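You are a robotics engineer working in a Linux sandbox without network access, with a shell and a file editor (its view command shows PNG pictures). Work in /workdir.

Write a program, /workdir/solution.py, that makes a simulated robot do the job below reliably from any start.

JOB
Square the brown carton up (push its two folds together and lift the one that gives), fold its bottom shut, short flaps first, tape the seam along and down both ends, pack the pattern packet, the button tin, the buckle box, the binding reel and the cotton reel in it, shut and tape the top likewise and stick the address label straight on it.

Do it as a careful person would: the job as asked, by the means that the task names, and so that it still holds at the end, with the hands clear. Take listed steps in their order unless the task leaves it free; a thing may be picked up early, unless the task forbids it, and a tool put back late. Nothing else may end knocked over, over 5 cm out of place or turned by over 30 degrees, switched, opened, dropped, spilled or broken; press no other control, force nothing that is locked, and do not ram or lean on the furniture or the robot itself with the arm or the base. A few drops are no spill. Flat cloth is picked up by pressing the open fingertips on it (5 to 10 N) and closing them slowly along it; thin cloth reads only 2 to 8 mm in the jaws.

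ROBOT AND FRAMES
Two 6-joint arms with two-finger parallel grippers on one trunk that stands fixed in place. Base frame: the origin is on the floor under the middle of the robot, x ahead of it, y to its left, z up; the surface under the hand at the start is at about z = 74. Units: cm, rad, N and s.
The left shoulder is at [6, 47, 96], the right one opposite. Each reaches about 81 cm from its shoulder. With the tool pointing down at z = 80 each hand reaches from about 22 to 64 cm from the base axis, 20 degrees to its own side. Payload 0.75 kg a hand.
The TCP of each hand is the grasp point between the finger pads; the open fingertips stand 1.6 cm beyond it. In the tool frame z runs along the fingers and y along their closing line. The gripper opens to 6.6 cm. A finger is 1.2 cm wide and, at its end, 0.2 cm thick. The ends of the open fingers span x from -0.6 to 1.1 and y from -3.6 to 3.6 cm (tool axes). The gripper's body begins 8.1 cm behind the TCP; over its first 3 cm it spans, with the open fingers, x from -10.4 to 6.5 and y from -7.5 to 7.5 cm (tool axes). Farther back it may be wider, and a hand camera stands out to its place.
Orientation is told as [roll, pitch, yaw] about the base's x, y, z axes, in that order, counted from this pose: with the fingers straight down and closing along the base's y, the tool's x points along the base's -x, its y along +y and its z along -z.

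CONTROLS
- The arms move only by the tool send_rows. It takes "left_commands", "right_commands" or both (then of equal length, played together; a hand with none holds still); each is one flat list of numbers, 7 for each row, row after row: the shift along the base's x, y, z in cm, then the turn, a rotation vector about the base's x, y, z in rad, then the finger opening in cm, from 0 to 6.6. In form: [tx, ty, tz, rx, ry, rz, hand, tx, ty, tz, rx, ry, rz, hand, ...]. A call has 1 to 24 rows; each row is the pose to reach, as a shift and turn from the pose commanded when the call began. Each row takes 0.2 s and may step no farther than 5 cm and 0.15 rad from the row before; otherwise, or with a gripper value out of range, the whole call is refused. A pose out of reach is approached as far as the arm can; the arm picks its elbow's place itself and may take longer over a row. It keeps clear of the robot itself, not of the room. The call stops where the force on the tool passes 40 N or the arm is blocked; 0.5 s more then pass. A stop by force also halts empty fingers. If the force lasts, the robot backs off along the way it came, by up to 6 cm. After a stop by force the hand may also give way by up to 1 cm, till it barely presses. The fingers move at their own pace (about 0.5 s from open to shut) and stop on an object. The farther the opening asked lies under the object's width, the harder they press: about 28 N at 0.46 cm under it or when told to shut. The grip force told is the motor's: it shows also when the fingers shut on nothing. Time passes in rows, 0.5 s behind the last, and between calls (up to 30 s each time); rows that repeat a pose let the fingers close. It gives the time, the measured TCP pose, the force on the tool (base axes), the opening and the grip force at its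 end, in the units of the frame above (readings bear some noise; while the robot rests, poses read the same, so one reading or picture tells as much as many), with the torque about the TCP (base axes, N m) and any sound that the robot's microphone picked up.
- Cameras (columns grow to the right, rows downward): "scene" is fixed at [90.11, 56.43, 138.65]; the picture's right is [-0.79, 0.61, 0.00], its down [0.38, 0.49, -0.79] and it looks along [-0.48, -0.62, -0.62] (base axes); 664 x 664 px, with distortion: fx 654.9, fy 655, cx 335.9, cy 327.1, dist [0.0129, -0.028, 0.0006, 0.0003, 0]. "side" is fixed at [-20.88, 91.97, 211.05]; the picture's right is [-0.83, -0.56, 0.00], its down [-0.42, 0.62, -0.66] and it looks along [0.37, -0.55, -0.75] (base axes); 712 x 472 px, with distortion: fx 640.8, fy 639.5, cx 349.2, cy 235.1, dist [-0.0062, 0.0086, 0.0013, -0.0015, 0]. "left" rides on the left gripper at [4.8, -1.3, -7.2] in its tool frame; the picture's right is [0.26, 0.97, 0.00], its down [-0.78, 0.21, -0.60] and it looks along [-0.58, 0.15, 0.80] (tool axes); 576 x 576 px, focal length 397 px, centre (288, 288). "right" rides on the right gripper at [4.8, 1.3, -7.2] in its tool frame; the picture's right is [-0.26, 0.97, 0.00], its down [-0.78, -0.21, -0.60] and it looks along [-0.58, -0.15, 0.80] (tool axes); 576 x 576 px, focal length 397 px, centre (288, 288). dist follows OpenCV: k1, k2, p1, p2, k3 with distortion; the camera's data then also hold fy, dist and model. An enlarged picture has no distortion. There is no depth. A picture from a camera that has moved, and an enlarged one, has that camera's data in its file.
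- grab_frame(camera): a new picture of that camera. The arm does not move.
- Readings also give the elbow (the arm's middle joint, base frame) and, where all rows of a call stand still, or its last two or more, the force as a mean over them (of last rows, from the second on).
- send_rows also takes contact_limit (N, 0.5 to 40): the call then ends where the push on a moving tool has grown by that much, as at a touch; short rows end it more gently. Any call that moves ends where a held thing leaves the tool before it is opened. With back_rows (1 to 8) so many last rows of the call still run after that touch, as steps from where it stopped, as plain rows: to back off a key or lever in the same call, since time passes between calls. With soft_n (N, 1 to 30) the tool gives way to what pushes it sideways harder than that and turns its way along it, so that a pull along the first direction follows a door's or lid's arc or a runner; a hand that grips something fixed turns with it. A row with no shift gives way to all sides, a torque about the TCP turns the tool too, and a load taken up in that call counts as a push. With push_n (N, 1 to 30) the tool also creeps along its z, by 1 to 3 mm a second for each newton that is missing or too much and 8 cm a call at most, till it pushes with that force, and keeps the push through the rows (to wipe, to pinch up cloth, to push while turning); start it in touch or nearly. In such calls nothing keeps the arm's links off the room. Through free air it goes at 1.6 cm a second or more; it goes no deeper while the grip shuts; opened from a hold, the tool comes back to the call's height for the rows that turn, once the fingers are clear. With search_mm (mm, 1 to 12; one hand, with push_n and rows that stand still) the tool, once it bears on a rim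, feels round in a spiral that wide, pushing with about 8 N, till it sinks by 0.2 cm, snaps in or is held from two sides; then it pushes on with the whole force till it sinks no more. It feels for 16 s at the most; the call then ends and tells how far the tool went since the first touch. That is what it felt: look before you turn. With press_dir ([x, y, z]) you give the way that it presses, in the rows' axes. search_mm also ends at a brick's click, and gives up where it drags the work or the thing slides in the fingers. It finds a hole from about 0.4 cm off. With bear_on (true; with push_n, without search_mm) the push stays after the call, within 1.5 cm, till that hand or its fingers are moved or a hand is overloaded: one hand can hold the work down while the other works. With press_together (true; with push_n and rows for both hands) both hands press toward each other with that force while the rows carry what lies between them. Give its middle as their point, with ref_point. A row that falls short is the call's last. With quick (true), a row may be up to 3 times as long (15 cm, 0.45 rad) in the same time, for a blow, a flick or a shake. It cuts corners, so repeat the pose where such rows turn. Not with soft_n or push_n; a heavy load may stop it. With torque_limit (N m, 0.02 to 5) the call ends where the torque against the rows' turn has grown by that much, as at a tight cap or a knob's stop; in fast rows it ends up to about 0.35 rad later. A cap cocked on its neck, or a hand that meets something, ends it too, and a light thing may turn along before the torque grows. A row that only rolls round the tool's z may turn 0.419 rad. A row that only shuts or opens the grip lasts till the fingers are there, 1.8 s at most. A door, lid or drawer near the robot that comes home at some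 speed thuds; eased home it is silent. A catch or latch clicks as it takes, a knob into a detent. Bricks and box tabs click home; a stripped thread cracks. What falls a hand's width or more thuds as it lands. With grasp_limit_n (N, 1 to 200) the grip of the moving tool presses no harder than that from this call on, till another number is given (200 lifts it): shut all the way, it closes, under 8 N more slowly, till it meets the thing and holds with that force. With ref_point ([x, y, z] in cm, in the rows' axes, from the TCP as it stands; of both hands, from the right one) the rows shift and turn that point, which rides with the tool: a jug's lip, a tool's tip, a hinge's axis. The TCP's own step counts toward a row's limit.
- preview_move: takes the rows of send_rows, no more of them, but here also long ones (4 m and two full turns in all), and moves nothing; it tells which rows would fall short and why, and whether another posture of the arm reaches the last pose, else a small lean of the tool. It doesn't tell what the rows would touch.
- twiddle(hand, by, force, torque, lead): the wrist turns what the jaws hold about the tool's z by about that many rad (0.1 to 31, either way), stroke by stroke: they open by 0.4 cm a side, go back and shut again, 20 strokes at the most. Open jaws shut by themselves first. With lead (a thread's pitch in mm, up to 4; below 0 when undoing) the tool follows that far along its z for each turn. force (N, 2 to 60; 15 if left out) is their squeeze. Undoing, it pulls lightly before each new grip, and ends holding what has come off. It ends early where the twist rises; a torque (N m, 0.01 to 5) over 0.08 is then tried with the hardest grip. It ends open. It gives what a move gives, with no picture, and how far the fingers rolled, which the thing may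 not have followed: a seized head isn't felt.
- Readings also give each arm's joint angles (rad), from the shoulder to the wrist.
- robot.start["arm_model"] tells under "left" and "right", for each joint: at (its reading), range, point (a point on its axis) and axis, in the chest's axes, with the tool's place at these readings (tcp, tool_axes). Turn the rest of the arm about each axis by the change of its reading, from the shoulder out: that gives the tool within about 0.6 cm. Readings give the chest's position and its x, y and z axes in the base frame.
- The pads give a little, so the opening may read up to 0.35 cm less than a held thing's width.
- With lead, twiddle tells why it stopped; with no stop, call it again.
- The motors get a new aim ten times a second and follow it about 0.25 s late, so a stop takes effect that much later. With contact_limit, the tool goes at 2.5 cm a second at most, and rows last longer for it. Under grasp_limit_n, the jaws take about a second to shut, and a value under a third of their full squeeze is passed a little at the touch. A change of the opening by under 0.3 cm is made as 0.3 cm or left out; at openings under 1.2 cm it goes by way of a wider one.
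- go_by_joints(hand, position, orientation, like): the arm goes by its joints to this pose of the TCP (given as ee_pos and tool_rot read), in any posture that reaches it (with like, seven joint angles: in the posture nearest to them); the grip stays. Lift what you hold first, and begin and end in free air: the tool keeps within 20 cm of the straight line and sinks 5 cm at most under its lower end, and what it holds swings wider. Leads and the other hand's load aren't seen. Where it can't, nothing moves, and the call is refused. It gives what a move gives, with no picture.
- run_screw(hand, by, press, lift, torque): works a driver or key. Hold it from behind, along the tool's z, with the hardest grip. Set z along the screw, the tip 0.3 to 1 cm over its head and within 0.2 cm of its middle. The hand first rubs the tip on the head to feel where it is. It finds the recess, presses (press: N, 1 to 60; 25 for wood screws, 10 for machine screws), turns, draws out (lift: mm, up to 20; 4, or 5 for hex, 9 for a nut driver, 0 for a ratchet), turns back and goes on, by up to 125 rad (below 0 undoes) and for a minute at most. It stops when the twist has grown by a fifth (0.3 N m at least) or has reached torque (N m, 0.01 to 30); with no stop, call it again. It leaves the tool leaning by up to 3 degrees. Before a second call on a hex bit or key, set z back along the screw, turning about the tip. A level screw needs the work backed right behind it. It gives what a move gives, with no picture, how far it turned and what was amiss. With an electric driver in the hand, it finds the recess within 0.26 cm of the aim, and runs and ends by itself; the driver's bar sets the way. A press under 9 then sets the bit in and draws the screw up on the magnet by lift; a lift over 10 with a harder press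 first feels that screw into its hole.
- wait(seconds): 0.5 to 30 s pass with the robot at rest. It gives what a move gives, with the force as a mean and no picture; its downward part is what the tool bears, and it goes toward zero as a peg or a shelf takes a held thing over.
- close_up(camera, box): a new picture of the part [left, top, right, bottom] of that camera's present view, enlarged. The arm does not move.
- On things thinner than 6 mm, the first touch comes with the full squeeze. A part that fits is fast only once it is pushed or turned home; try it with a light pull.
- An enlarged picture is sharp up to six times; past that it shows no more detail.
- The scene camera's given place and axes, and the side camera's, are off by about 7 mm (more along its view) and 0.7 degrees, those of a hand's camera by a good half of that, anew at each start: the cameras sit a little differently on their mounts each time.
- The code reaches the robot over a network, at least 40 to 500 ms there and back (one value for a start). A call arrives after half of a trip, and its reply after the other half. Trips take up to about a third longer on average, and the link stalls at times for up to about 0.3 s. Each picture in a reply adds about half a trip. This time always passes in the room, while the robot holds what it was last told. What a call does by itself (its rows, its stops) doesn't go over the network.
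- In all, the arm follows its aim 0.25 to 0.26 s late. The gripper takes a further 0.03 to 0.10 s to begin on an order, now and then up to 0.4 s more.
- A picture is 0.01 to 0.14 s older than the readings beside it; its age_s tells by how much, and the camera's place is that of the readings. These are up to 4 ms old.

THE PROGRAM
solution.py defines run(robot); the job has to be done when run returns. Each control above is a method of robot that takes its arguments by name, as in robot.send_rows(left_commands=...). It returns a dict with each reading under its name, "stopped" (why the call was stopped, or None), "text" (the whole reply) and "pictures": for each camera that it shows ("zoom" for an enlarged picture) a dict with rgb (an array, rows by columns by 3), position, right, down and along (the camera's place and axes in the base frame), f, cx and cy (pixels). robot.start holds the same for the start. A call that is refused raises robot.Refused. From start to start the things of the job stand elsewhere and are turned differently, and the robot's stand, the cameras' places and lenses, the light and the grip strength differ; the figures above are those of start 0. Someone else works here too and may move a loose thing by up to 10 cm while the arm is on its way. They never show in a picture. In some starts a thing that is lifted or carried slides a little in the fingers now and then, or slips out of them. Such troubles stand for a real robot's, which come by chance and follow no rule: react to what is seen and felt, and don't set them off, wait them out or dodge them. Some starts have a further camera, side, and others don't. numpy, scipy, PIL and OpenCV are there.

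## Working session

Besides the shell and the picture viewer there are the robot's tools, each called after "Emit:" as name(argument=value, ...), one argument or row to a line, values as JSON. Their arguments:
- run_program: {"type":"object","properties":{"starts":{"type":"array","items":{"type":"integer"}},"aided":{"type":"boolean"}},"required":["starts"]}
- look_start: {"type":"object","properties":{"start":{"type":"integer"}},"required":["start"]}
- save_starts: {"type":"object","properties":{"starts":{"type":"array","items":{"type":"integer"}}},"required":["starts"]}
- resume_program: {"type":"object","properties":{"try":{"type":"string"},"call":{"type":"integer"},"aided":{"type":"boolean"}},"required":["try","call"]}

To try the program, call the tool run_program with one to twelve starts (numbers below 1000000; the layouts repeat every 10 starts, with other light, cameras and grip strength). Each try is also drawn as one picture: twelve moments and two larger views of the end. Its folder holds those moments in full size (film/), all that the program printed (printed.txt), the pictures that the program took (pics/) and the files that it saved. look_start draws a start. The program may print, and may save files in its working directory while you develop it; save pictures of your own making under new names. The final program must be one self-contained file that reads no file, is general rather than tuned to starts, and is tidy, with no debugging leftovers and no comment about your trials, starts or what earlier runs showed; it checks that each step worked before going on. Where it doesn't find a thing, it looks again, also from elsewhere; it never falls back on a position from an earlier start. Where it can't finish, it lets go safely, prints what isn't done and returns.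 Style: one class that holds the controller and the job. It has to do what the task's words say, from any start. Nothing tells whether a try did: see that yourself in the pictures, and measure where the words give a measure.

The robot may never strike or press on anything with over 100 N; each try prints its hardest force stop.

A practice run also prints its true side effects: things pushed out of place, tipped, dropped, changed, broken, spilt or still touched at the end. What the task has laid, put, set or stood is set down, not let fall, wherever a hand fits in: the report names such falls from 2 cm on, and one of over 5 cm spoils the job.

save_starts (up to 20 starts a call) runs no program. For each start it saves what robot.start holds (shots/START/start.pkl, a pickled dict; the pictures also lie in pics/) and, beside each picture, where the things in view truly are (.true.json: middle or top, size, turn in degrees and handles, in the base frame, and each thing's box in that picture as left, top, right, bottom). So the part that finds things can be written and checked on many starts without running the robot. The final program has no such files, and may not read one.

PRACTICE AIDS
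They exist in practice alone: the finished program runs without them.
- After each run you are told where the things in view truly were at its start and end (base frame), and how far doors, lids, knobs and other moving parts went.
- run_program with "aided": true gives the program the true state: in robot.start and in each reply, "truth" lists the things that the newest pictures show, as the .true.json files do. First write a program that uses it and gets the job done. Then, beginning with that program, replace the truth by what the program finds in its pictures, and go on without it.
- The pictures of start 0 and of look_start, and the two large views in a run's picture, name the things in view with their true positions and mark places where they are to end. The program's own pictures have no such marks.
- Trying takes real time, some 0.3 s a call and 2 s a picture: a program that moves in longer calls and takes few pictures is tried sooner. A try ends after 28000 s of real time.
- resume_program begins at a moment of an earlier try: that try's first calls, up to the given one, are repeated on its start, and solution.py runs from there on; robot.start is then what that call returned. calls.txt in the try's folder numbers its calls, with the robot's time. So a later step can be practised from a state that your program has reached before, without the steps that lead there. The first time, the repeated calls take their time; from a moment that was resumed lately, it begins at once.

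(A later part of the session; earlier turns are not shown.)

```bash
cd /workdir && cat src/00_head.py src/10_motion.py
```

```text
"""Square a flat carton, tape its bottom, pack it, tape its top and label it, with two arms."""
import cv2
import numpy as np
from scipy.optimize import least_squares
from scipy.spatial.transform import Rotation

HANDS = ("left", "right")
UP = np.array([0.0, 0.0, 1.0])
TABLE = 74.0

# Arm: shoulder places, link lengths (cm), joint ranges (rad) and joint stiffness (N m / rad).
SHOULDER = {"left": np.array([6.0, 47.0, 96.0]), "right": np.array([6.0, -47.0, 96.0])}
MIRROR = {"left": -1.0, "right": 1.0}
UPPER_ARM, FOREARM, HAND, ELBOW_OFFSET = 30.594, 30.0, 19.97, np.arctan2(6, 30)
JOINT_RANGE = np.array([[-3.054, 3.054], [-1.815, 1.2217], [0.035, 3.1067],
                        [-3.054, 3.054], [-1.8326, 2.199], [-3.054, 3.054]])
STIFFNESS = np.array([76.0, 150.0, 230.0, 65.0, 100.0, 15.0])
# Droop of each joint (mrad) for a cm of lever of elbow, wrist, hand and hand camera, and its friction (mrad, share of droop).
WEIGHT = np.array([[0, 0, 0, 0], [0.172, 0.349, 0.37, -0.09], [0, 0.283, 0, 0],
                   [0, 0, 0.97, -0.04], [0, 0, 0.72, -0.19], [0, 0, 0, 0.48]])
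FRICTION = np.array([[4.8, 2.1, 2.0, 3.2, 2.6, 6.3], [0, 0.53, 0.88, 0.07, 0.11, 0]])
TIP, EDGE, OPEN, SPREAD = 1.6, 0.6, 6.6, 5.0

# Points that outline a hand, in tool axes from the TCP.
OUTLINE = np.array([(x, side * y, z) for side in (-1, 1) for x, y, z in [
    (0, 3.6, 1.6), (0, 0.5, 1.6), (1.8, 4.5, -3), (-1.8, 4.5, -3), (2.8, 7.5, -8.1), (-2.8, 7.5, -8.1), (2.8, 7.5, -12),
    (-2.8, 7.5, -12), (6.5, 2.3, -6.5), (6.5, 2.3, -9), (-7, 2.2, -9), (-10.4, 2.2, -10), (-10.4, 2.2, -14),
    (3.5, 3.5, -16), (-3.5, 3.5, -16), (3.5, 3.5, -23), (-3.5, 3.5, -23)]])

# Carton, between its creases.
LONG, WIDE, HIGH, FLAP, CARD = 22.0, 15.0, 10.0, 7.5, 0.35

# Tape gun, in its own axes: x from handle to roller, z along the roller.
ROLLER, ROLLER_RADIUS, HANDLE = np.array([14.25, -5.0, 0.0]), 1.15, np.array([-4.7, -1.7, 0.0])
GUN_OUTLINE = np.array([(x, y, z) for z in (-2.9, 2.9) for x, y in [(15.4, -6.2), (15.4, -2.5), (8, 5), (3.7, 6.3), (-2, 3), (-15.3, -1.7)]])


def vec(*values):
    return np.array(values, float)


def unit(v):
    return np.asarray(v, float) / np.linalg.norm(v)


def sind(a):
    return np.sin(np.radians(a))


def cosd(a):
    return np.cos(np.radians(a))


def heading(a):
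    """The level unit vector at an azimuth in degrees."""
    return vec(cosd(a), sind(a), 0)


def azimuth(v):
    return np.degrees(np.arctan2(v[1], v[0]))


def rotation(rotvec):
    return Rotation.from_rotvec(rotvec).as_matrix()


def turn(axis, degrees):
    return rotation(unit(axis) * np.radians(degrees))


def rotvec(R):
    return Rotation.from_matrix(R).as_rotvec()


def tool_axes(z, y):
    """Tool axes with the fingers along z and their closing line as near to y as it gets."""
    z = unit(z)
    y = unit(y - z * (y @ z))
    return np.column_stack([np.cross(y, z), y, z])


def about_y(a):
    c, s = np.cos(a), np.sin(a)
    return np.array([[c, 0, s], [0, 1, 0], [-s, 0, c]])


def about_z(a):
    c, s = np.cos(a), np.sin(a)
    return np.array([[c, -s, 0], [s, c, 0], [0, 0, 1]])


def forward(hand, q):
    """The TCP's place and axes at the six joint angles q."""
    m = MIRROR[hand]
    waist = about_z(m * q[0])
    fore = waist @ about_y(q[1] + q[2])
    R = fore @ about_z(m * q[3]) @ about_y(q[4]) @ about_z(m * q[5])
    upper = waist @ about_y(q[1] + ELBOW_OFFSET)
    return SHOULDER[hand] + upper[:, 2] * UPPER_ARM + fore[:, 2] * FOREARM + R[:, 2] * HAND, R


def stretch(hand, p, R):
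    """How far the wrist is from the shoulder with the tool at this pose."""
    return np.linalg.norm(p - R[:, 2] * HAND - SHOULDER[hand])


def postures(hand, p, R):
    """The two sets of joint angles that reach a pose, or come nearest to it."""
    m = MIRROR[hand]
    w = p - R[:, 2] * HAND - SHOULDER[hand]
    waist = np.arctan2(w[1], w[0])
    bend = np.arccos(np.clip((w @ w - UPPER_ARM ** 2 - FOREARM ** 2) / (2 * UPPER_ARM * FOREARM), -1, 0.995))
    lift = np.arctan2(np.hypot(w[0], w[1]), w[2]) - np.arctan2(FOREARM * np.sin(bend), UPPER_ARM + FOREARM * np.cos(bend))
    M = (about_z(waist) @ about_y(lift + bend)).T @ R
    roll, pitch, spin = np.arctan2(M[1, 2], M[0, 2]), np.arccos(np.clip(M[2, 2], -1, 1)), np.arctan2(M[2, 1], -M[2, 0])
    arm = [m * waist, lift - ELBOW_OFFSET, bend + ELBOW_OFFSET]
    return (vec(*arm, m * roll, pitch, m * spin),
            vec(*arm, m * (roll - np.copysign(np.pi, roll)), -pitch, m * (spin - np.copysign(np.pi, spin))))


def room(q):
    """The least distance of a joint from the end of its range."""
    return min((q - JOINT_RANGE[:, 0]).min(), (JOINT_RANGE[:, 1] - q).min())


def nearest_posture(hand, p, R, near):
    return min(postures(hand, p, R), key=lambda q: np.abs(q - near).sum())


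def yielding(hand, q):
    """The joints' droop under the arm's own weight, and their give for a newton at the TCP (both in rad)."""
    def marks(q):
        p, R = forward(hand, q)
        return vec(*p, UPPER_ARM * np.cos(q[1] + ELBOW_OFFSET), p[2] - R[2, 2] * HAND, R[2, 2] * 10, R[2, 0] * 10)

    slopes = (np.array([marks(q + 1e-5 * e) for e in np.eye(6)]) - marks(q)) / 1e-5
    return -(slopes[:, 3:] * WEIGHT).sum(axis=1) / 1000, slopes[:, :3] / STIFFNESS[:, None] / 100


def at_tip(point, R, edge=0.0, side=0.0):
    """The TCP pose that puts the fingertips' middle at a point, or a spot beside it along the tool's x and y."""
    return point - R @ vec(edge, side, TIP), R


class Trouble(Exception):
    """A step did not work and could not be mended."""


class Packer:
    """The controller and the job."""

    def __init__(self, robot):
        self.robot = robot
        self.reply = robot.start
        self.sent, self.aim, self.planned, self.push, self.load = {}, {}, {}, {}, {}
        self.bias = {h: np.zeros(3) for h in HANDS}
        self.slip = {h: np.zeros(6) for h in HANDS}
        for h in HANDS:
            self.adopt(h, anew=True)
        self.gap = {h: OPEN for h in HANDS}
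        self.blocks = {"stand": (vec(0, 0, 0), heading(0), 18, 70, 84)}

    # ---------------------------------------------------------------- moving the arms

    def pose(self, hand):
        axes = Rotation.from_euler("xyz", self.reply[hand + "_tool_rot"]).as_matrix() @ np.diag([-1.0, 1.0, -1.0])
        return vec(*self.reply[hand + "_ee_pos"]), axes

    def joints(self, hand):
        return np.delete(vec(*self.reply[hand + "_joint angles"]), 2)

    def tips(self, hand, edge=0.0, side=0.0):
        p, R = self.pose(hand)
        return p + R @ vec(edge, side, TIP)

    def adopt(self, hand, anew=False):
        """Take the measured pose as the aim, so that the next move starts free of strain."""
        q = self.planned[hand] = self.joints(hand)
        self.aim[hand], self.push[hand] = forward(hand, q), np.zeros(3)
        if anew:
            self.sent[hand] = forward(hand, q - 0.87 * yielding(hand, q)[0])

    def order(self, hand, q, force):
        """The pose to ask for so that the soft joints come to rest at q and exert the force."""
        droop, give = yielding(hand, q)
        lead = give @ force - droop
        self.slip[hand] = np.clip(self.slip[hand] + (q - self.planned[hand]) / 0.002, -1, 1)
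        self.planned[hand] = q
        lead += 0.9 * self.slip[hand] * (FRICTION[0] / 1000 + FRICTION[1] * np.abs(lead))
        p, R = forward(hand, np.clip(q + lead, JOINT_RANGE[:, 0] + 0.01, JOINT_RANGE[:, 1] - 0.01))
        return p + self.bias[hand], R

    @staticmethod
    def between(starts, ends, step, angle):
        """Poses on straight lines from each hand's start to its end, as many as the longest way needs."""
        swings = {h: rotvec(ends[h][1] @ starts[h][1].T) for h in ends}
        count = int(np.ceil(max(1, *(max(np.linalg.norm(ends[h][0] - starts[h][0]) / step, np.linalg.norm(swings[h]) / angle)
                                     for h in ends))))
        return [(f, {h: (starts[h][0] + (ends[h][0] - starts[h][0]) * f, rotation(swings[h] * f) @ starts[h][1]) for h in ends})
                for f in np.arange(1, count + 1) / count]

    def send(self, rows, **options):
        """Play rows of (place, axes, opening) for each hand; False if the robot stopped on the way."""
        for first in range(0, len(rows), 24):
            part = rows[first:first + 24]
            commands = {h + "_commands": [float(x) for p, R, gap in (row[h] for row in part)
                                          for x in (*(p - self.sent[h][0]), *rotvec(R @ self.sent[h][1].T), gap)] for h in part[0]}
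            self.reply = self.robot.send_rows(**commands, **options)
            for h, (p, R, gap) in part[-1].items():
                self.sent[h], self.gap[h] = (p, R), gap
                if self.reply["stopped"]:
                    self.adopt(h, anew=True)
            if self.reply["stopped"]:
                return False
        return True

    def drive(self, plans, step=4.0, **options):
        """Pass through waypoints of (joint angles, opening, force) in straight lines."""
        rows, last = [], dict(self.sent)
        for points in zip(*plans.values()):
            points = dict(zip(plans, points))
            goals = {h: forward(h, points[h][0]) for h in plans}
            begin = dict(self.planned)
            for f, poses in self.between(self.aim, goals, step, 0.135):
                orders = {h: self.order(h, nearest_posture(h, *poses[h], begin[h] + (q - begin[h]) * f),
                                        self.push[h] + (force - self.push[h]) * f) for h, (q, gap, force) in points.items()}
                rows += [{h: (*row[h], points[h][1]) for h in plans} for _, row in self.between(last, orders, 4.95, 0.148)]
                last = orders
            for h in plans:
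                self.aim[h], self.push[h] = goals[h], points[h][2]
        return self.send(rows, **options)

    def waypoint(self, hand, near, p=None, R=None, gap=None, force=None):
        p = self.aim[hand][0] if p is None else p
        R = self.aim[hand][1] if R is None else R
        return (nearest_posture(hand, p, R, near), self.gap[hand] if gap is None else gap,
                np.zeros(3) if force is None else force)

    def follow(self, step=4.0, options=None, **paths):
        """Move one or both hands in straight lines through lists of (place, axes[, opening[, force]])."""
        plans = {}
        for h, path in paths.items():
            plans[h], near = [], self.planned[h]
            for goal in path:
                plans[h].append(self.waypoint(h, near, *goal))
                near = plans[h][-1][0]
        return self.drive(plans, step, **(options or {}))

    def move(self, step=4.0, options=None, **goals):
        return self.follow(step, options, **{h: [goal] for h, goal in goals.items()})

    def shifted(self, hand, by, gap=None):
        return self.aim[hand][0] + by, self.aim[hand][1], gap

    def headroom(self, hand, p, R, margin=2.0):
        """How far a hand at this pose has to rise to be clear of the table and of what stands on it."""
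        points = p + np.vstack([OUTLINE, *self.load.get(hand, ())]) @ R.T
        need = TABLE + margin - points[:, 2].min()
        for centre, way, half_length, half_width, top in self.blocks.values():
            d = points - centre
            over = (np.abs(d @ way) < half_length + margin) & (np.abs(d @ np.cross(UP, way)) < half_width + margin)
            if over.any():
                need = max(need, top + margin - points[over, 2].min())
        return max(need, 0.0)

    def swing(self, **goals):
        """Go to poses along straight lines of the joints, rising over what is in the way."""
        plans, parts = {}, np.linspace(0, 1, 41)
        for h, (p, R, *rest) in goals.items():
            q0, q1 = self.planned[h], postures(h, p, R)[0]
            line = [q0 + (q1 - q0) * f for f in parts]
            poses = [forward(h, q) for q in line]
            need = np.array([self.headroom(h, *pose) for pose in poses])
            rise = np.maximum((need - 25 * np.abs(parts[:, None] - parts)).max(axis=1), 0)
            path = [q0] + [nearest_posture(h, pose[0] + UP * dz, pose[1], q) for q, pose, dz in zip(line, poses, rise)] + [q1]
            poses = [forward(h, q) for q in path]
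            rows = [max(np.linalg.norm(b[0] - a[0]) / 4.2, np.linalg.norm(rotvec(b[1] @ a[1].T)) / 0.128, 1e-6)
                    for a, b in zip(poses, poses[1:])]
            plans[h] = (np.array(path), np.cumsum([0] + rows), rest[0] if rest and rest[0] is not None else self.gap[h])
        count = int(np.ceil(max(rows[-1] for _, rows, _ in plans.values())))
        return self.drive({h: [(vec(*(np.interp(f * rows[-1], rows, joint) for joint in path.T)), gap, np.zeros(3))
                               for f in np.arange(1, count + 1) / count] for h, (path, rows, gap) in plans.items()}, 4.9)

    def settle(self, *hands, within=0.25):
        """Correct what the free hands are still off their aims."""
        off = {h: self.aim[h][0] - self.pose(h)[0] for h in hands}
        late = [h for h in hands if np.linalg.norm(off[h]) > within]
        for h in late:
            self.bias[h] = np.clip(self.bias[h] + 0.7 * off[h], -1.2, 1.2)
        if late:
            self.drive({h: [(self.planned[h], self.gap[h], self.push[h])] for h in late})

    def grip(self, hand, gap, **options):
        return self.drive({hand: [(self.planned[hand], gap, self.push[hand])]}, **options)

    def land(self, **goals):
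        """Lower the fingertips to rest lightly on the table at these poses."""
        self.move(0.8, **{h: (p - UP * 0.45, R) for h, (p, R) in goals.items()})
        for h in goals:
            self.adopt(h)
```

```bash
cd /workdir && cat src/30_square.py src/40_turn.py src/50_tape.py
```

```text
    # ---------------------------------------------------------------- squaring the carton

    @staticmethod
    def leaning(inward, lean, cube_inward=True):
        """Tool axes: fingers down, their tips leaning toward `inward`, closing across that direction."""
        z = inward * sind(lean) - UP * cosd(lean)
        return tool_axes(z, np.cross(inward, UP) * (1 if cube_inward else -1))

    def drag(self, fold, left, by):
        """Slide the flat carton to the left, or to the right, with the fingertips of one hand on top of it."""
        hand, way = ("right", left) if by > 0 else ("left", -left)
        R = self.leaning(way, 15)
        spot = fold - left * (20 if by > 0 else 12) + UP * 1.0
        self.swing(**{hand: (*at_tip(spot + UP * 6, R, -EDGE), OPEN)})
        self.move(1.5, **{hand: at_tip(spot + UP * 0.3, R, -EDGE)})
        force = way * 3 - UP * 6
        self.follow(1.0, **{hand: [(*at_tip(spot, R, -EDGE), OPEN, -UP * 6), (*at_tip(spot + left * by, R, -EDGE), OPEN, force)]})
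        self.move(**{hand: at_tip(spot + left * by + UP * 7, R, -EDGE)})

    def both(self, holds, step=4.0):
        return self.follow(step, left=[h[0] for h in holds], right=[h[1] for h in holds])

    def square_up(self, fold, left, over=139):
        """Push the folds together and lift the right one. `fold` is the left one's middle, `left` points to it from the other."""
        stop, lifter = self.leaning(-left, 22), self.leaning(left, 16)
        near, far = fold + left * 2.0, fold - left * (LONG + WIDE + 2.4)
        self.swing(left=(*at_tip(near + UP * 9, stop, -EDGE), SPREAD), right=(*at_tip(far + UP * 9, lifter, -EDGE), SPREAD))
        self.move(left=at_tip(near + UP * 2, stop, -EDGE), right=at_tip(far + UP * 2, lifter, -EDGE))
        self.settle(*HANDS)
        self.land(left=at_tip(near, stop, -EDGE), right=at_tip(far, lifter, -EDGE))
        self.move(right=self.shifted("right", UP * 0.35 + left * 0.6), left=self.shifted("left", UP * 0.05))
        apart = (self.tips("left", EDGE) - self.tips("right", EDGE)) @ left
        self.move(0.6, right=self.shifted("right", left * (apart - LONG - WIDE + 1.0)))
        near, far = self.tips("left", EDGE), self.tips("right", EDGE)

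        def hold(angle, tilt, force):
            """Both hands with the carton opened by `angle` and its left corner raised by `tilt` about the edge on the table."""
            moved = -left * np.interp(angle, [40, 90], [0, 8]) - UP * np.interp(angle, [40, 90], [0, 0.6])
            a = near + moved + LONG * (left * (cosd(tilt) - 1) + UP * sind(tilt))
            b = far + moved + WIDE * (left * (1 - cosd(angle - tilt)) + UP * (sind(angle - tilt) - sind(2)))
            along = unit(b - a) * force
            return ((*at_tip(a, self.leaning(-left, max(22, angle - tilt - 37)), EDGE), SPREAD, along - UP * 2 * (angle < 15)),
                    (*at_tip(b, self.leaning(left, np.interp(angle, [2, 8, 90, 150], [16, 23, 30, 40])), EDGE), SPREAD, -along))

        self.both([hold(a, 0, f) for a, f in [(2, 8), (3, 14), (5, 16), (8, 18), (11, 20), (14, 21), (17, 21)]], 1.5)
        self.note("lifted")
        self.both([hold(a, 0, np.interp(a, [17, 38], [20, 5])) for a in range(20, 42, 3)])
        self.both([hold(a, (a - 42) * 0.66, 3) for a in range(46, 96, 5)])
        self.both([hold(a, (a - 42) * 0.66, 3) for a in np.linspace(96, over, 13)])
        self.both([hold(a, t, 0) for a, t in zip(np.linspace(over, 92, 12), np.linspace((over - 42) * 0.66, 22, 12))])
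        p, R = self.aim["right"]
        self.both([(hold(92, t, 0)[0], (p - left * out + UP * out / 2, R)) for t, out in ((20, 2), (17, 5), (14, 8))])
        self.follow(1.0, left=[self.shifted("left", left * 3), self.shifted("left", left * 5 + UP * 3)])
        self.note("free", fold - left * 22 + UP * 8)

    def stand_up(self, centre, along, angle, place, yaw):
        """Pinch the upper bottom flap of the lying tube and raise it until the tube stands on its top flaps."""
        axis = np.cross(along, UP)
        hinge = centre + (UP * sind(angle) - along * cosd(angle)) * WIDE / 2 + UP * CARD / 2 - axis * HIGH / 2
        lever = UP * (WIDE + CARD) - axis * (HIGH + FLAP)

        def pinch(hinge, R, gap, back=0.0):
            z = R @ (axis * cosd(20) - along * sind(20))
            return hinge - R @ axis * 5.0 - z * back, tool_axes(z, R @ UP), gap

        self.blocks["carton"] = (centre, along, 13.5, 12.6, TABLE + 15.5)
        R = turn(along, 20)
        self.swing(left=pinch(hinge - UP * 0.8, R, OPEN, 7), right=(vec(34, -26, 104), self.endwise("right", -heading(yaw), 28), 0))
        self.move(2, left=pinch(hinge - UP * 0.8, R, OPEN))
        self.follow(left=[pinch(hinge + UP * dz, R, gap) for dz, gap in ((0, 5), (1, 3), (2, 0), (3, 0))])
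        self.note("pinched", centre)
        path = []
        for f in np.linspace(0, 1, 15):
            R = turn(UP, (yaw - azimuth(along)) * f) @ turn(along, 20 + 70 * f)
            spot = hinge + (place + heading(yaw - 90) * WIDE / 2 - hinge) * f
            spot[2] = TABLE + (R @ lever)[2] + np.interp(f, [0, 0.8, 1], [2.5, 2.5, 1.6])
            path.append(pinch(spot, R, 0))
        self.follow(left=path)
        self.note("up", place + UP * 14)
        self.blocks["carton"] = (place, heading(yaw), 12.5, 8, TABLE + HIGH + 2 * FLAP)

    # ---------------------------------------------------------------- flaps

    @staticmethod
    def endwise(hand, out, lean, aside=0.0):
        """Tool axes: closing line along `out`, the hand leaning back toward `out` and by `aside` toward its camera."""
        camera = np.cross(out, UP) * MIRROR[hand]
        return tool_axes(-UP - out * np.tan(np.radians(lean)) - camera * np.tan(np.radians(aside)), -out * MIRROR[hand])

    def anchor(self, hand, hinge, along, approach=0.0):
        """Pinch the upright flap that stands on `hinge`."""
        own = -along * MIRROR[hand]
        z = -UP * cosd(25) - own * sind(25)
        R = tool_axes(z, np.cross(own, UP))
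        spot = hinge + UP * 4.8 + own * 1.5
        if approach:
            self.swing(**{hand: (spot + UP * approach, R, OPEN)})
        else:
            self.grip(hand, 3)
        self.move(2, **{hand: (spot, R)})
        self.grip(hand, 0)

    def fold_short(self, hand, corner, out, start, over):
        """Fold in the short flap whose hinge has its middle at `corner`, starting next to the corner that is held."""
        side = np.cross(UP, out) * MIRROR[hand]

        def push(angle, clear=0.0, force=4.0):
            along, normal = UP * cosd(angle) - out * sind(angle), out * cosd(angle) + UP * sind(angle)
            R = self.endwise(hand, out, 28, np.interp(angle, [35, 90], [-12, 8]))
            spot = corner + side * np.interp(angle, [35, 80], [start, 1.5]) + along * np.interp(angle, [30, 90], [6.2, 5.5])
            return (*at_tip(spot + normal * (CARD + clear), R), 0, -normal * force)

        self.swing(**{hand: push(0, 5, 0)[:3]})
        self.move(**{hand: push(0, 3, 0)})
        self.settle(hand)
        self.follow(1.5, **{hand: [push(0, 0, 0)] + [push(a) for a in (0, 10, 20, 30)]})
        self.note("30", corner)
        self.follow(1.5, **{hand: [push(a) for a in range(40, 91, 10)]})
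        self.note("90", corner)
        self.follow(1.5, **{hand: [push(a, 0, 6) for a in np.linspace(100, over, 6)]})
        self.note("over", corner)
        self.follow(2, **{hand: [push(a, 0, 0) for a in (120, 100, 80, 60)] + [push(60, 9, 0)]})
        self.note("let", corner)

    def on_flap(self, hinge, out, angle, R, radius, clear=0.0, gap=0.0, force=0.0):
        """Fingertips on the outer face of a flap that is folded in by `angle`."""
        along, normal = UP * cosd(angle) - out * sind(angle), out * cosd(angle) + UP * sind(angle)
        return (*at_tip(hinge + along * radius + normal * (CARD + clear), R), gap, -normal * force)

    def fold_long(self, rim, along):
        """Hold both short flaps flat and fold the long ones over them; the left hand stays on them, a finger on each."""
        across = np.cross(along, UP)
        hinge = rim - across * (WIDE + CARD) / 2 - along * 7.5

        def astride(angle, radius, gap, out=0.0, force=4.0):
            R = turn(along, angle) @ tool_axes(along * sind(48) - UP * cosd(48), -across)
            return (*at_tip(hinge + turn(along, angle) @ UP * radius - along * out, R), gap, -UP * force)

        def press(height, force=0.0):
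            return (*at_tip(rim + along * 6.5 + across * 3 + UP * height, self.endwise("left", along, 38, -5)), 0, -UP * force)

        def far(angle, clear=0.0, force=3.0):
            R = tool_axes(-along * sind(35) - UP * cosd(35), across)
            return self.on_flap(rim + across * WIDE / 2 + along * 2, across, angle, R, np.interp(angle, [40, 90], [5.8, 5.2]), clear, force=force)

        def near(angle, clear=0.0, force=3.0):
            R = self.endwise("right", -along, 35, np.interp(angle, [30, 90], [22, 10]))
            return self.on_flap(rim - across * WIDE / 2 - along * 4, -across, angle, R, np.interp(angle, [40, 90], [6, 5]), clear, force=force)

        self.swing(left=press(8.5)[:3], right=astride(0, 7, 3.2, 7)[:3])
        self.move(2, left=press(3), right=astride(0, 4, 3.2, 0, 0))
        self.move(1.2, left=press(-0.3, 4), right=astride(0, 0.0, 3.2, 0, 6))
        self.note("flat", rim, 18)
        self.follow(1.5, right=[astride(a, a / 27, 3.2, 0, 6) for a in (11, 22, 33)] + [astride(33, 1.6, gap) for gap in (1.5, 0, 0)])
        self.note("pinch", rim, 18)
        self.follow(1.5, right=[astride(a, 1.6, 0) for a in (40, 46)])
        self.note("46", rim, 18)
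        self.follow(left=[press(3), (press(9)[0] + along * 6, press(9)[1])])
        p, R, gap, _ = far(0, 2.5, 0)
        self.follow(left=[(p + UP * 4, R), (p, R)])
        self.note("far", rim, 18)
        self.follow(1.2, left=[far(a) for a in (0, 15, 30)])
        self.note("far30", rim, 18)
        self.follow(1.2, left=[far(a, 0, 5) for a in (45, 60, 75, 90)] + [far(90, 0, 9)])
        self.note("far90", rim, 18)
        self.follow(1.5, right=[astride(46, 2, 0, 0, 0), astride(35, 2, 0, 0, 0), astride(35, 2.5, 2, 0, 0), astride(30, 5, 2, 7, 0)])
        self.note("off", rim, 18)
        p, R, gap, _ = near(10, 3, 0)
        self.follow(right=[(p - along * 7 + UP * 2, R, 0), (p, R)])
        self.follow(1.2, right=[near(a) for a in (15, 30, 45)])
        self.note("near45", rim, 18)
        self.follow(1.2, right=[near(a, 0, 5) for a in (60, 75, 90)] + [near(90, 0, 8)])
        self.note("near90", rim, 18)
        p, R, _, force = far(90, 0, 9)
        tip = p + R[:, 2] * TIP
        self.follow(1.0, left=[(*at_tip(tip, turn(along, roll) @ R, 0, gap / 2), gap, force * more)
                               for roll, gap, more in ((14, 0, 1), (14, 1.5, 1), (14, 3, 1), (14, 4.6, 1), (7, 4.6, 1.2), (0, 4.6, 1.4))])
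        self.move(right=self.shifted("right", UP * 8 - along * 10))
        self.note("held", rim, 18)

    # ---------------------------------------------------------------- taping

    @staticmethod
    def gun_grasp(tilt):
        return tool_axes(vec(sind(tilt), 0, -cosd(tilt)), vec(0, -1, 0))

    def take_gun(self, centre, yaw):
        G = turn(UP, yaw)
        spot, R = centre + G @ HANDLE, G @ self.gun_grasp(45)
        self.swing(right=(spot + UP * 10, R, OPEN))
        self.move(2, right=(spot + UP * 3, R))
        self.settle("right")
        self.move(1.5, right=(spot, R))
        self.grip("right", 0)
        self.follow(1.5, right=[(spot + UP * 3, R, 0, UP * 4), (spot + UP * 14, R, 0, UP * 4)])
        self.grasp = self.gun_grasp(53)
        self.load["right"] = [(GUN_OUTLINE - HANDLE) @ self.grasp]

    def gun_at(self, roller, way, lean, force=np.zeros(3)):
        """The right hand's pose with the roller at a place, travelling along `way`, the handle leaning ahead by `lean`."""
        x, z = -UP * cosd(lean) - way * sind(lean), np.cross(UP, way)
        G = np.column_stack([x, np.cross(z, x), z])
        return roller + G @ (HANDLE - ROLLER), G @ self.grasp, 0, force + UP * 4
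```

```bash
cd /workdir && cat src/90_dev.py exp.py dry.py mk.sh lg.sh lastz.sh
```

```text
# ======== development aids
import pickle, glob, copy
DRY=False
np.set_printoptions(precision=1,suppress=True,linewidth=200)
_log=open('log.txt','w')
def log(*a):
    _log.write(' '.join(f'{x:.2f}' if isinstance(x,float) else str(x) for x in a)+'\n'); _log.flush()
def _short(n): return n.replace('brown carton','').replace(' flap','').replace('bottom','B').replace('top','T').replace(' ','')
def angles(tr):
    T={_short(t['name']):t for t in tr if t['name'].startswith('brown')}; out=''
    for n in ('rightwall','leftwall','backwall'):
        if n in T: out+=f"th={T[n]['now'] if n!='backwall' else 180-T[n]['now']:.0f}"; break
    for e in 'BT': out+=' '+e+'['+' '.join(f"{n[0]}{T[n+e]['now']:.0f}" for n in ('front','back','left','right') if n+e in T)+']'
    if '' in T: t=T['']; out+=f" C={t['centre']} y{t['yaw']:.0f} t{t['tilt']}"
    return out
def _proj(pic,P):
    P=np.asarray(P,float)-pic['position']; return pic['cx']+pic['f']*(P@pic['right'])/(P@pic['along']),pic['cy']+pic['f']*(P@pic['down'])/(P@pic['along'])
def which(robot):
    key=robot.start['pictures']['scene']['rgb'][::16,::16].astype(int)
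    for f in glob.glob('/workdir/keys/*.npy'):
        if np.abs(np.load(f)-key).mean()<0.01: return int(f.split('/')[-1][:-4])
def shot(s,P,half=24,cam='scene'):
    if cam not in s.__dict__.setdefault('_fixed',{}): s._fixed[cam]=s.robot.start.get('pictures',{}).get(cam) or s.robot.grab_frame(camera=cam)['pictures'][cam]
    pic=s._fixed[cam]; u,v=_proj(pic,P); r=half*pic['f']/np.linalg.norm(np.asarray(P)-pic['position'])
    H,W=pic['rgb'].shape[:2]; r=min(r,H/2-1); u=np.clip(u,r,W-r); v=np.clip(v,r,H-r)
    r=s.robot.close_up(camera=cam,box=[int(b) for b in (u-r,v-r,u+r,v+r)]); s.reply=dict(s.reply,truth=r.get('truth',[]))
def note(s,tag,P=None,half=24,hands=HANDS):
    if P is not None: shot(s,vec(P[0],P[1],max(P[2],82)),half)
    if DRY: return
    o=f"{tag} t{s.reply['time']:.0f}"
    for h in hands:
        p=s.pose(h)[0]; o+=f" {h[0]}{p} e{p-s.aim[h][0]} F{np.round(s.reply[h+'_wrist_force']).astype(int)}"
    log(o,angles(s.reply.get('truth',[])),(s.reply['stopped'] or '')[:40])
Packer.note=note; Packer.shot=shot
def truth(s): return {t['name']:t for t in s.reply.get('truth',[])}
REC=[]; _send=Packer.send
def send(s,rows,**kw):
    ok=_send(s,rows,**kw); r=s.reply; rows={h:[x[h] for x in rows] for h in rows[0]}
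    REC.append(({k:v for k,v in r.items() if k not in ('pictures','text')},rows,dict(s.planned),kw,copy.deepcopy({k:v for k,v in s.__dict__.items() if k not in ('robot','reply','_fixed')}))); pickle.dump(REC,open('rec.pkl','wb'))
    odd=[k[:60]+':'+str(v)[:60] for k,v in r.items() if ('reach' in k or 'heard' in k or 'clear' in k or 'short' in k) and v and 'chest' not in k]
    if not ok or odd: log('  !!',(r['stopped'] or '')[:90],*odd)
    return ok
Packer.send=send
def flat_truth(s):
    T=truth(s); t=T.get('brown carton left wall') or T['brown carton back wall']; w=-vec(*t['axis']); left=np.cross(UP,w)
    fold=vec(*t['centre'])+left*(7.5 if 'left' in t['name'] else 26); fold[2]=TABLE
    return fold,left
def box_truth(s):
    """centre, a (toward the carton's left wall), t (toward its top), theta"""
    T=truth(s)
    for n in ('left','right','back'):
        w=T.get('brown carton %s wall'%n)
        if not w: continue
        c=vec(*w['centre']); k=unit(vec(*w['axis'])); d=unit(vec(*w['pivot'])-c); th=w['now']
        if n=='left': t=-k; d=turn(t,-1.3)@d; a=turn(t,th-180)@d; return c-a*11.18,a,t,th
        if n=='right': t=-k; d=turn(t,-1.3)@-d; a=turn(t,th-180)@d; return c+a*11.18,a,t,th
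        t=-k; th=180-th; a=turn(t,-0.9)@-d; return c-turn(t,180-th)@a*7.68,a,t,th
def look(s,P=(42,4,86)):
    shot(s,vec(*P),26); return box_truth(s)
def resumed(robot,*runs):
    s=Packer(robot); t=robot.start['time']
    for run in runs:
        for r,rows,pl,kw,st in pickle.load(open(f'/workdir/runs/{run}/rec.pkl','rb')):
            if r['time']>t+0.05: break
            s.__dict__.update(st)
    return s
def standing(s,dry=None):
    """middle of the rim, a, n (toward the back), theta"""
    if DRY: c,a,th=dry[0]+UP*12.6,heading(dry[1]),87
    else: c,a,t,th=box_truth(s)
    a=unit(a*vec(1,1,0)); c=vec(c[0],c[1],91.7); return c,a,np.cross(a,UP),th
def dryresume(robot,*runs):
    robot.start['time']=1e9; s=resumed(robot,*runs); robot.c=dict(s.sent); robot.q=dict(s.planned); return s
def gun_truth(s,dry=(48.6,-26.7,8)):
    if DRY: s.swing(right=(vec(dry[0]+4,dry[1]-8,98),tool_axes(-UP,vec(0,1,0)),OPEN)); return vec(dry[0],dry[1],77.8),dry[2]
    s.swing(right=(vec(dry[0]+4,dry[1]-8,98),tool_axes(-UP,vec(0,1,0)),OPEN)); s.reply=s.robot.grab_frame(camera='right')|{k:v for k,v in s.reply.items() if k not in('truth','pictures')}; log(list(truth(s))); t=truth(s)['red tape gun']; log(t); return vec(*t['centre']),t['yaw']
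def gl(s):
    t=truth(s).get('red tape gun'); log('   gun',t and (t['centre'],t['yaw'],t['tilt'],t['handles']),[n for n in truth(s) if 'tape' in n])
def heard(s): return [l for l in s.reply['text'].split('\n') if 'hear' in l]
def camera_pose(hand,target,frm,up=UP):
    """TCP pose that puts the hand camera at frm looking at target"""
    m=MIRROR[hand]; C=np.column_stack([vec(-0.26*m,0.97,0),vec(-0.78,-0.21*m,-0.6),vec(-0.58,-0.15*m,0.8)]); U,_,V=np.linalg.svd(C); C=U@V
    a=unit(target-frm); r=unit(np.cross(up,a)); W=np.column_stack([r,np.cross(a,r),a]); R=W@C.T
    return frm-R@vec(4.8,1.3*m,-7.2),R
def run(robot):
    runs=('032_start15','035_start15','038_start15','039_start15','040_start15','041_start15')
    s=resumed(robot,*runs) if not DRY else dryresume(robot,*runs)
    HANDLE[0]=-5.3; s.grasp=s.gun_grasp(50)
    c=vec(38.1,-0.7,91.95); t=heading(112); n_=np.cross(t,UP); e=c-t*11.35
    R=tool_axes(-t*sind(35)-UP*cosd(35),n_)
    s.swing(left=(*at_tip(c+t*7+UP*4,R),4.6)); s.follow(1.5,left=[(*at_tip(c+t*7+UP*1.0,R),4.6)]); s.send([{'left':(*s.sent['left'],4.6)}]*6,push_n=20,press_dir=[0,0,-1],bear_on=True); log(s.reply['text'])
    g=lambda a,z,f=0*UP,lean=-50: s.gun_at(e+t*a+UP*z,t,lean,f)
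    def gl(): log('   gun',[(x['centre'],x['yaw'],x['tilt'],x['handles']) for n,x in truth(s).items() if 'gun' in n],s.reply['right_finger_gap'],s.reply['right_ft_torque'])
    def n(tag,half=11): s.note(tag,e+UP*2,half); gl()
    s.follow(right=[g(-6,-5)]); s.follow(1,right=[g(-3.5,-5)]); n('pre')
    for k,a in enumerate((-2,-1,0,1,2)):
        s.follow(0.5,right=[g(a,-5)]); s.note(f'in{a}',hands=('right',))
        s.follow(0.6,right=[g(a,-2.5)]); n(f'up{a}')
        s.follow(0.6,right=[g(a,-5)])
    s.follow(0.6,right=[g(2,-1),g(1,1),g(1,1.15),g(4,1.15,-UP*8,-30)]); n('top')
    s.follow(1,right=[g(4,4,lean=-30),g(4,6,lean=-60),g(-4,8,lean=-60)]); n('off')
import solution,fake,sys
solution.DRY=True
for S in [int(a) for a in sys.argv[1:] if a!='v'] or range(10):
    print('start',S); f=fake.Fake(S,solution,'v' in sys.argv)
    try: solution.run(f)
    except KeyError as e: print('KeyError',e)
    print('  calls',f.n,'time',round(f.t))
#!/bin/bash
cd /workdir; cat src/[0-9]*.py exp.py > solution.py; python3 -c "import solution"
#!/bin/bash
# logs of the newest run
n=$(ls runs | tail -1 | cut -d_ -f1); for d in runs/${n}_*; do echo "# $d"; sed 's/  */ /g; s/\[ /[/g; s/ \]/]/g' $d/log.txt; grep -A8 Traceback $d/printed.txt; done
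#!/bin/bash
# lastz.sh count cols size [run]
d=${4:-$(ls -d runs/* | tail -1)}; python3 mont.py v/m.png $2 $3 $(ls $d/pics/*.png | grep -v _scene | tail -$1)
```

```bash
cd /workdir && cat old/exp032.py; cat fake.py; cat t15.py; ls runs | tail -8; head -c 1500 runs/032_start15/log.txt; cat runs/035_start15/log.txt | sed 's/  */ /g' | cut -c1-200
```

```text
def run(robot):
    S=which(robot); s=Packer(robot)
    fold,left=flat_truth(s)
    s.square_up(fold,left,139)
    c,a,t,th=box_truth(s) if not DRY else (vec(37.3,5,81.6),vec(0,1,0),vec(1,0,0),74)
    spot=vec(39.5,0,74); yaw=100
    s.stand_up(c,unit(a*vec(1,1,0)),th,spot,yaw)
    s.grip('left',5); s.move(left=s.shifted('left',UP*5+heading(yaw)*3-heading(yaw-90)*2)); s.note('rel',spot+UP*14)
    def front():
        c,a,n,th=standing(s,(spot,yaw)); return c-(n*sind(th)-a*cosd(th))*7.5,a,n
    for hand,other,g in (('right','left',-1),('left','right',1)):
        f,a,n=front()
        s.anchor(other,f-n*0.2,a,5); s.note('anch',spot+UP*14)
        f,a,n=front()
        s.fold_short(hand,f+a*11*g+n*7.5-UP*0.4,a*g,-5.8,135)
        if g<0:
            s.grip(other,4); s.move(**{other:s.shifted(other,UP*6-a*g*12)}); s.note('rel',spot+UP*14)
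# kinematic stand-in for the robot: reports reach, joint margins and wrist singularity for each call
import numpy as np, pickle, json, glob, sys
from scipy.spatial.transform import Rotation
class Fake:
    class Refused(Exception): pass
    def __init__(s,S,mod,verbose=False,start=None):
        s.m=mod; s.v=verbose; s.start=start or pickle.load(open(f'/workdir/shots/{S}/start.pkl','rb')); s.r=dict(s.start); s.n=0; s.t=0
        T={}
        for f in glob.glob(f'/workdir/shots/{S}/pics/*.true.json'):
            for t in json.load(open(f))['things']: T[t['name']]=t
        s.start['truth']=s.r['truth']=list(T.values())
        s.q={h:np.delete(np.array(s.r[h+'_joint angles']),2) for h in mod.HANDS}; s.c={h:mod.forward(h,s.q[h]) for h in s.q}; s.trace=[]
    def send_rows(s,**k):
        m=s.m; s.n+=1; bad=''; n=0; tr={}
        for h in m.HANDS:
            if h+'_commands' not in k: continue
            rows=np.array(k[h+'_commands']).reshape(-1,7); n=len(rows); p0,R0=s.c[h]; W=[];Q=[];J=[]; pp,RR=p0,R0; tr[h]=[]
            for r in rows:
                p,R=p0+r[:3],m.rotation(r[3:6])@R0
                assert np.linalg.norm(p-pp)<5 and np.linalg.norm(m.rotvec(R@RR.T))<0.15; pp,RR=p,R
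                q=m.nearest_posture(h,p,R,s.q[h]); J.append(np.abs(q-s.q[h]).max()); s.q[h]=q; W.append(m.stretch(h,p,R)); Q.append(q); tr[h].append((p,R,r[6]))
            s.c[h]=(p,R); Q=np.array(Q); rm=min(m.room(q) for q in Q); sg=np.abs(Q[:,4]).min()
            if s.v or max(W)>59.3 or rm<0.05 or sg<0.3 or max(J)>0.3: bad+=f' {h[0]}: w{max(W):.1f} room{rm:.2f} q4 {sg:.2f} jump{max(J):.2f} q={np.round(q,2).tolist()}'
            s.r[h+'_ee_pos']=list(p); s.r[h+'_tool_rot']=list(Rotation.from_matrix(R@np.diag([-1.,1,-1])).as_euler('xyz')); s.r[h+'_joint angles']=list(np.insert(q,2,0)); s.r[h+'_finger_gap']=r[6]
        s.trace.append(tr); s.t+=n*0.2+0.8; s.r['time']=s.t; s.r['stopped']=None; s.r['text']=''
        if bad:
            f=sys._getframe()
            while f.f_code.co_name in('send_rows','send','drive','follow','move','swing','settle','grip'): f=f.f_back
            print(f'  call {s.n} {f.f_code.co_name}:{f.f_lineno}',bad)
        return dict(s.r)
    def close_up(s,**k): return dict(s.r)
    def grab_frame(s,**k): return dict(s.r,pictures=s.start['pictures'])
    def wait(s,**k): return dict(s.r)
import pickle,sys; from solution import *
H=HANDLE.copy(); H[0]=-5.3; T=Packer.gun_grasp(50); t=heading(112); e=vec(38.7,-1.4,91.95)-t*11.35; n=np.cross(t,UP)
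for r,rows,pl,kw,st in pickle.load(open(f'runs/{sys.argv[1]}/rec.pkl','rb')):
    if 'right' not in rows: continue
    R=Rotation.from_euler("xyz", r["right_tool_rot"]).as_matrix() @ np.diag([-1.0, 1.0, -1.0]); p=vec(*r['right_ee_pos'])
    f=lambda p,R: (lambda d: vec(d@t,d@n,d[2]))(p+R@T.T@(ROLLER-H)-e)
    print(f(p,R),f(*st['aim']['right']),round(vec(*r['right_wrist_force'])@t,1),r.get('heard'))
036_start15
037_start15
038_start15
039_start15
040_start15
041_start15
042_start15
043_start15
lifted t11 l[37.2 29.  75.8] e[-0.1  0.1  0. ] F[ 9 18 -5] r[ 37.7 -10.   80.3] e[0.4 0.4 1. ] F[ -3 -25   1] th=20 B[f0 b0 l0] T[f0 b0 l0] C=[37.5, 16.4, 74.2] y-91 t0 
free t26 l[37.1 25.6 83. ] e[-0.1 -0.  -0.1] F[ 5 -2 -6] r[ 37.1 -17.5  92.1] e[-0.2 -0.1 -0.1] F[ 6  4 -1] th=67 B[f0 l0] T[b0 l0 r-0] C=[37.4, 7.9, 74.2] y-90 t0 
pinched t36 l[27.6  2.1 93.2] e[ 0.   0.  -0.1] F[ 0 -1 -6] r[ 34.  -26.1 104.1] e[-0.  -0.1  0.1] F[-1  0 -4] th=67 B[f0 b-5 l0] T[f3 b0 r-0] C=[34.7, 7.8, 76.6] y-92 t13 
up t40 l[47.3  1.6 99.2] e[0.4 0.3 1.1] F[-10  10   3] r[ 34.  -26.1 104.2] e[-0.  -0.1  0.2] F[-1  1 -3] th=68 B[f0 b2 l0 r-0] T[b1] C=[31.8, 5.9, 87.5] y-78 t90 
rel t43 l[ 44.7   4.  103.1] e[0.3 0.1 0. ] F[ 12 -10   3] r[ 34.  -26.1 104.2] e[ 0.  -0.1  0.2] F[ 2  2 -1] th=68 B[f0 b1 l0 r0] T[b1] C=[31.8, 6.4, 86.6] y-79 t90 
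anch t47 l[31.6  8.1 96.2] e[ 0.   0.1 -0.3] F[2 0 4] r[ 34.  -26.1 104.2] e[ 0.  -0.1  0.2] F[ 1  1 -1] th=68 B[f-1 b1 l0 r0] T[f1] C=[31.8, 6.4, 86.6] y-79 t90 
30 t52 l[31.5  8.1 96.2] e[-0.1  0.1 -0.3] F[-1  4  2] r[35.5 -2.  98.2] e[-0.1 -0.1 -0.1] F[ -8 -12  -1] th=90 B[f-1 b1 l0 r27] T[f1] C=[31.7, 6.4, 86.6] y-79 t90 
90 t55 l[32.1  8.5 96.2] e[ 0.5  0.5 -0.3] F[1 2 1] r[40.8  2.6 92.9] e[-1.1  0.7 -0.2] F[5 9 6] th=87 B[f-3 b-2 l0 r89] T[r-0] C=[32.4, 6.8, 86.6] y-77 t90 
over t57 l[32.   8.3 96.2] e[ 0.4  0.4 -0.3] F[1 2 1] r[41.5  1.2 89.3] e[-0.6  0.6  0.2] F[ 3 12  8] th=87 B[f-3 b-1 l0 r127] T[b1 r-0] C=[32.3, 6.6, 86.6] y-78 t90 
let t60 r t82 l[ 36. 18.7 103.7] e[-0.1 -0.1 -0.1] F[ 0 -1 -4] r[32.9 5. 96.3] e[ 0.3 -0.1 -0.2] F[2 0 4] th=88 B[f1 b-1 l79 r66] T[f3] C=[32.6, 6.5, 86.6] y-81 t90 
rel t88 l[ 36.1 18.7 103.9] e[ 0. -0.1 0.1] F[ 1 0 -3] r[ 33.6 -9.4 102.6] e[-0. -0.2 -0.1] F[-2 0 -4] th=88 B[f1 b-1 l68 r66] T[f2] C=[31.9, -4.9, 86.6] y-72 t90 
flat t92 l[40. 5.2 92.5] e[ 0. -0. -0.2] F[2 0 4] r[ 34.4 -13.4 92.6] e[-0.2 0.1 -0.2] F[1 0 6] th=87 B[f1 b-1 l98 r91] T[l0] C=[31.9, -4.9, 86.6] y-72 t90 
pinch t95 l[40. 5.2 92.4] e[ 0. -0. -0.3] F[1 0 4] r[ 36. -13.3 93.5] e[ 0. -0.3 -0.4] F[-8 -2 0] th=88 B[f24 b-1 l103 r81] T[l0] C=[32.2, -5.2, 87.7] y-70 t94 
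46 t96 l[40. 5.2 92.4] e[ 0. -0. -0.3] F[1 0 4] r[ 36.3 -12.9 93.2] e[-0.2 -0.1 -0.4] F[-8 -4 2] th=87 B[f38 b-1 l103 r84] T[l0] C=[32.2, -5.0, 87.6] y-70 t94 
far t102 l[48.4 3. 99.3] e[ 0.2 -0. 0.5] F[ 2 -1 6] r[ 36.4 -12.9 93.2] e[-0. -0.1 -0.3] F[-7 -3 2] th=88 B[f40 b2 l88 r85] T[r-0] C=[32.3, -5.0, 87.7] y-70 t94 
far30 t104 l[44.1 2.3 98.2] e[ 1.1 0.9 -0. ] F[12 -4 3] r[ 36.2 -13.2 93. ] e[-0.2 -0.3 -0.5] F[-4 -4 2] th=89 B[f43 b30 l87 r86] T[r-0] C=[31.9, -5.4, 87.4] y-68 t93 
far90 t106 l[41.8 1.2 94. ] e[1.2 0.6 0.6] F[ 0 5 19] r[ 36.4 -13.1 93. ] e[-0.1 -0.3 -0.6] F[-4 -1 -1] th=89 B[f42 b90 l90 r90] T[r-0] C=[32.0, -5.2, 87.4] y-69 t93 
off t109 l[41.5 1. 93.8] e[0.9 0.3 0.4] F[ 0 5 17] r[ 39.6 -19.3 96.9] e[-0.1 -0. -0. ] F[-1 1 -4] th=88 B[f29 b90 l90 r90] T[b4] C=[31.8, -5.4, 86.6] y-69 t90 
near45 t114 l[41.5 0.9 93.8] e[0.9 0.3 0.4] F[ 1 4 17] r[36.8 -8.9 97.3] e[-0.2 -0.1 -0. ] F[-9 -5 2] th=88 B[f43 b90 l90 r90] T[b4] C=[31.8, -5.4, 86.6] y-69 t90 
near90 t116 l[41.1 0.8 93.8] e[0.5 0.2 0.4] F[-2 6 18] r[38.3 -8.5 92.9] e[ 0.1 -0.1 -0.5] F[-3 -2 6] th=88 B[f90 b90 l90 r90] T[r-0] C=[31.5, -5.5, 86.6] y-69 t90 
held t120 l[38.9 0.1 93.8] e[0.5 0.2 0.4] F[ 6 -5 16] r[ 41.3 -18.1 101.3] e[ 0.1 -0.2 -0.1] F[ 0 1 -4] th=88 B[f90 b89 l90 r90] T[b1] C=[31.5, -5.5, 86.6] y-69 t90 
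```

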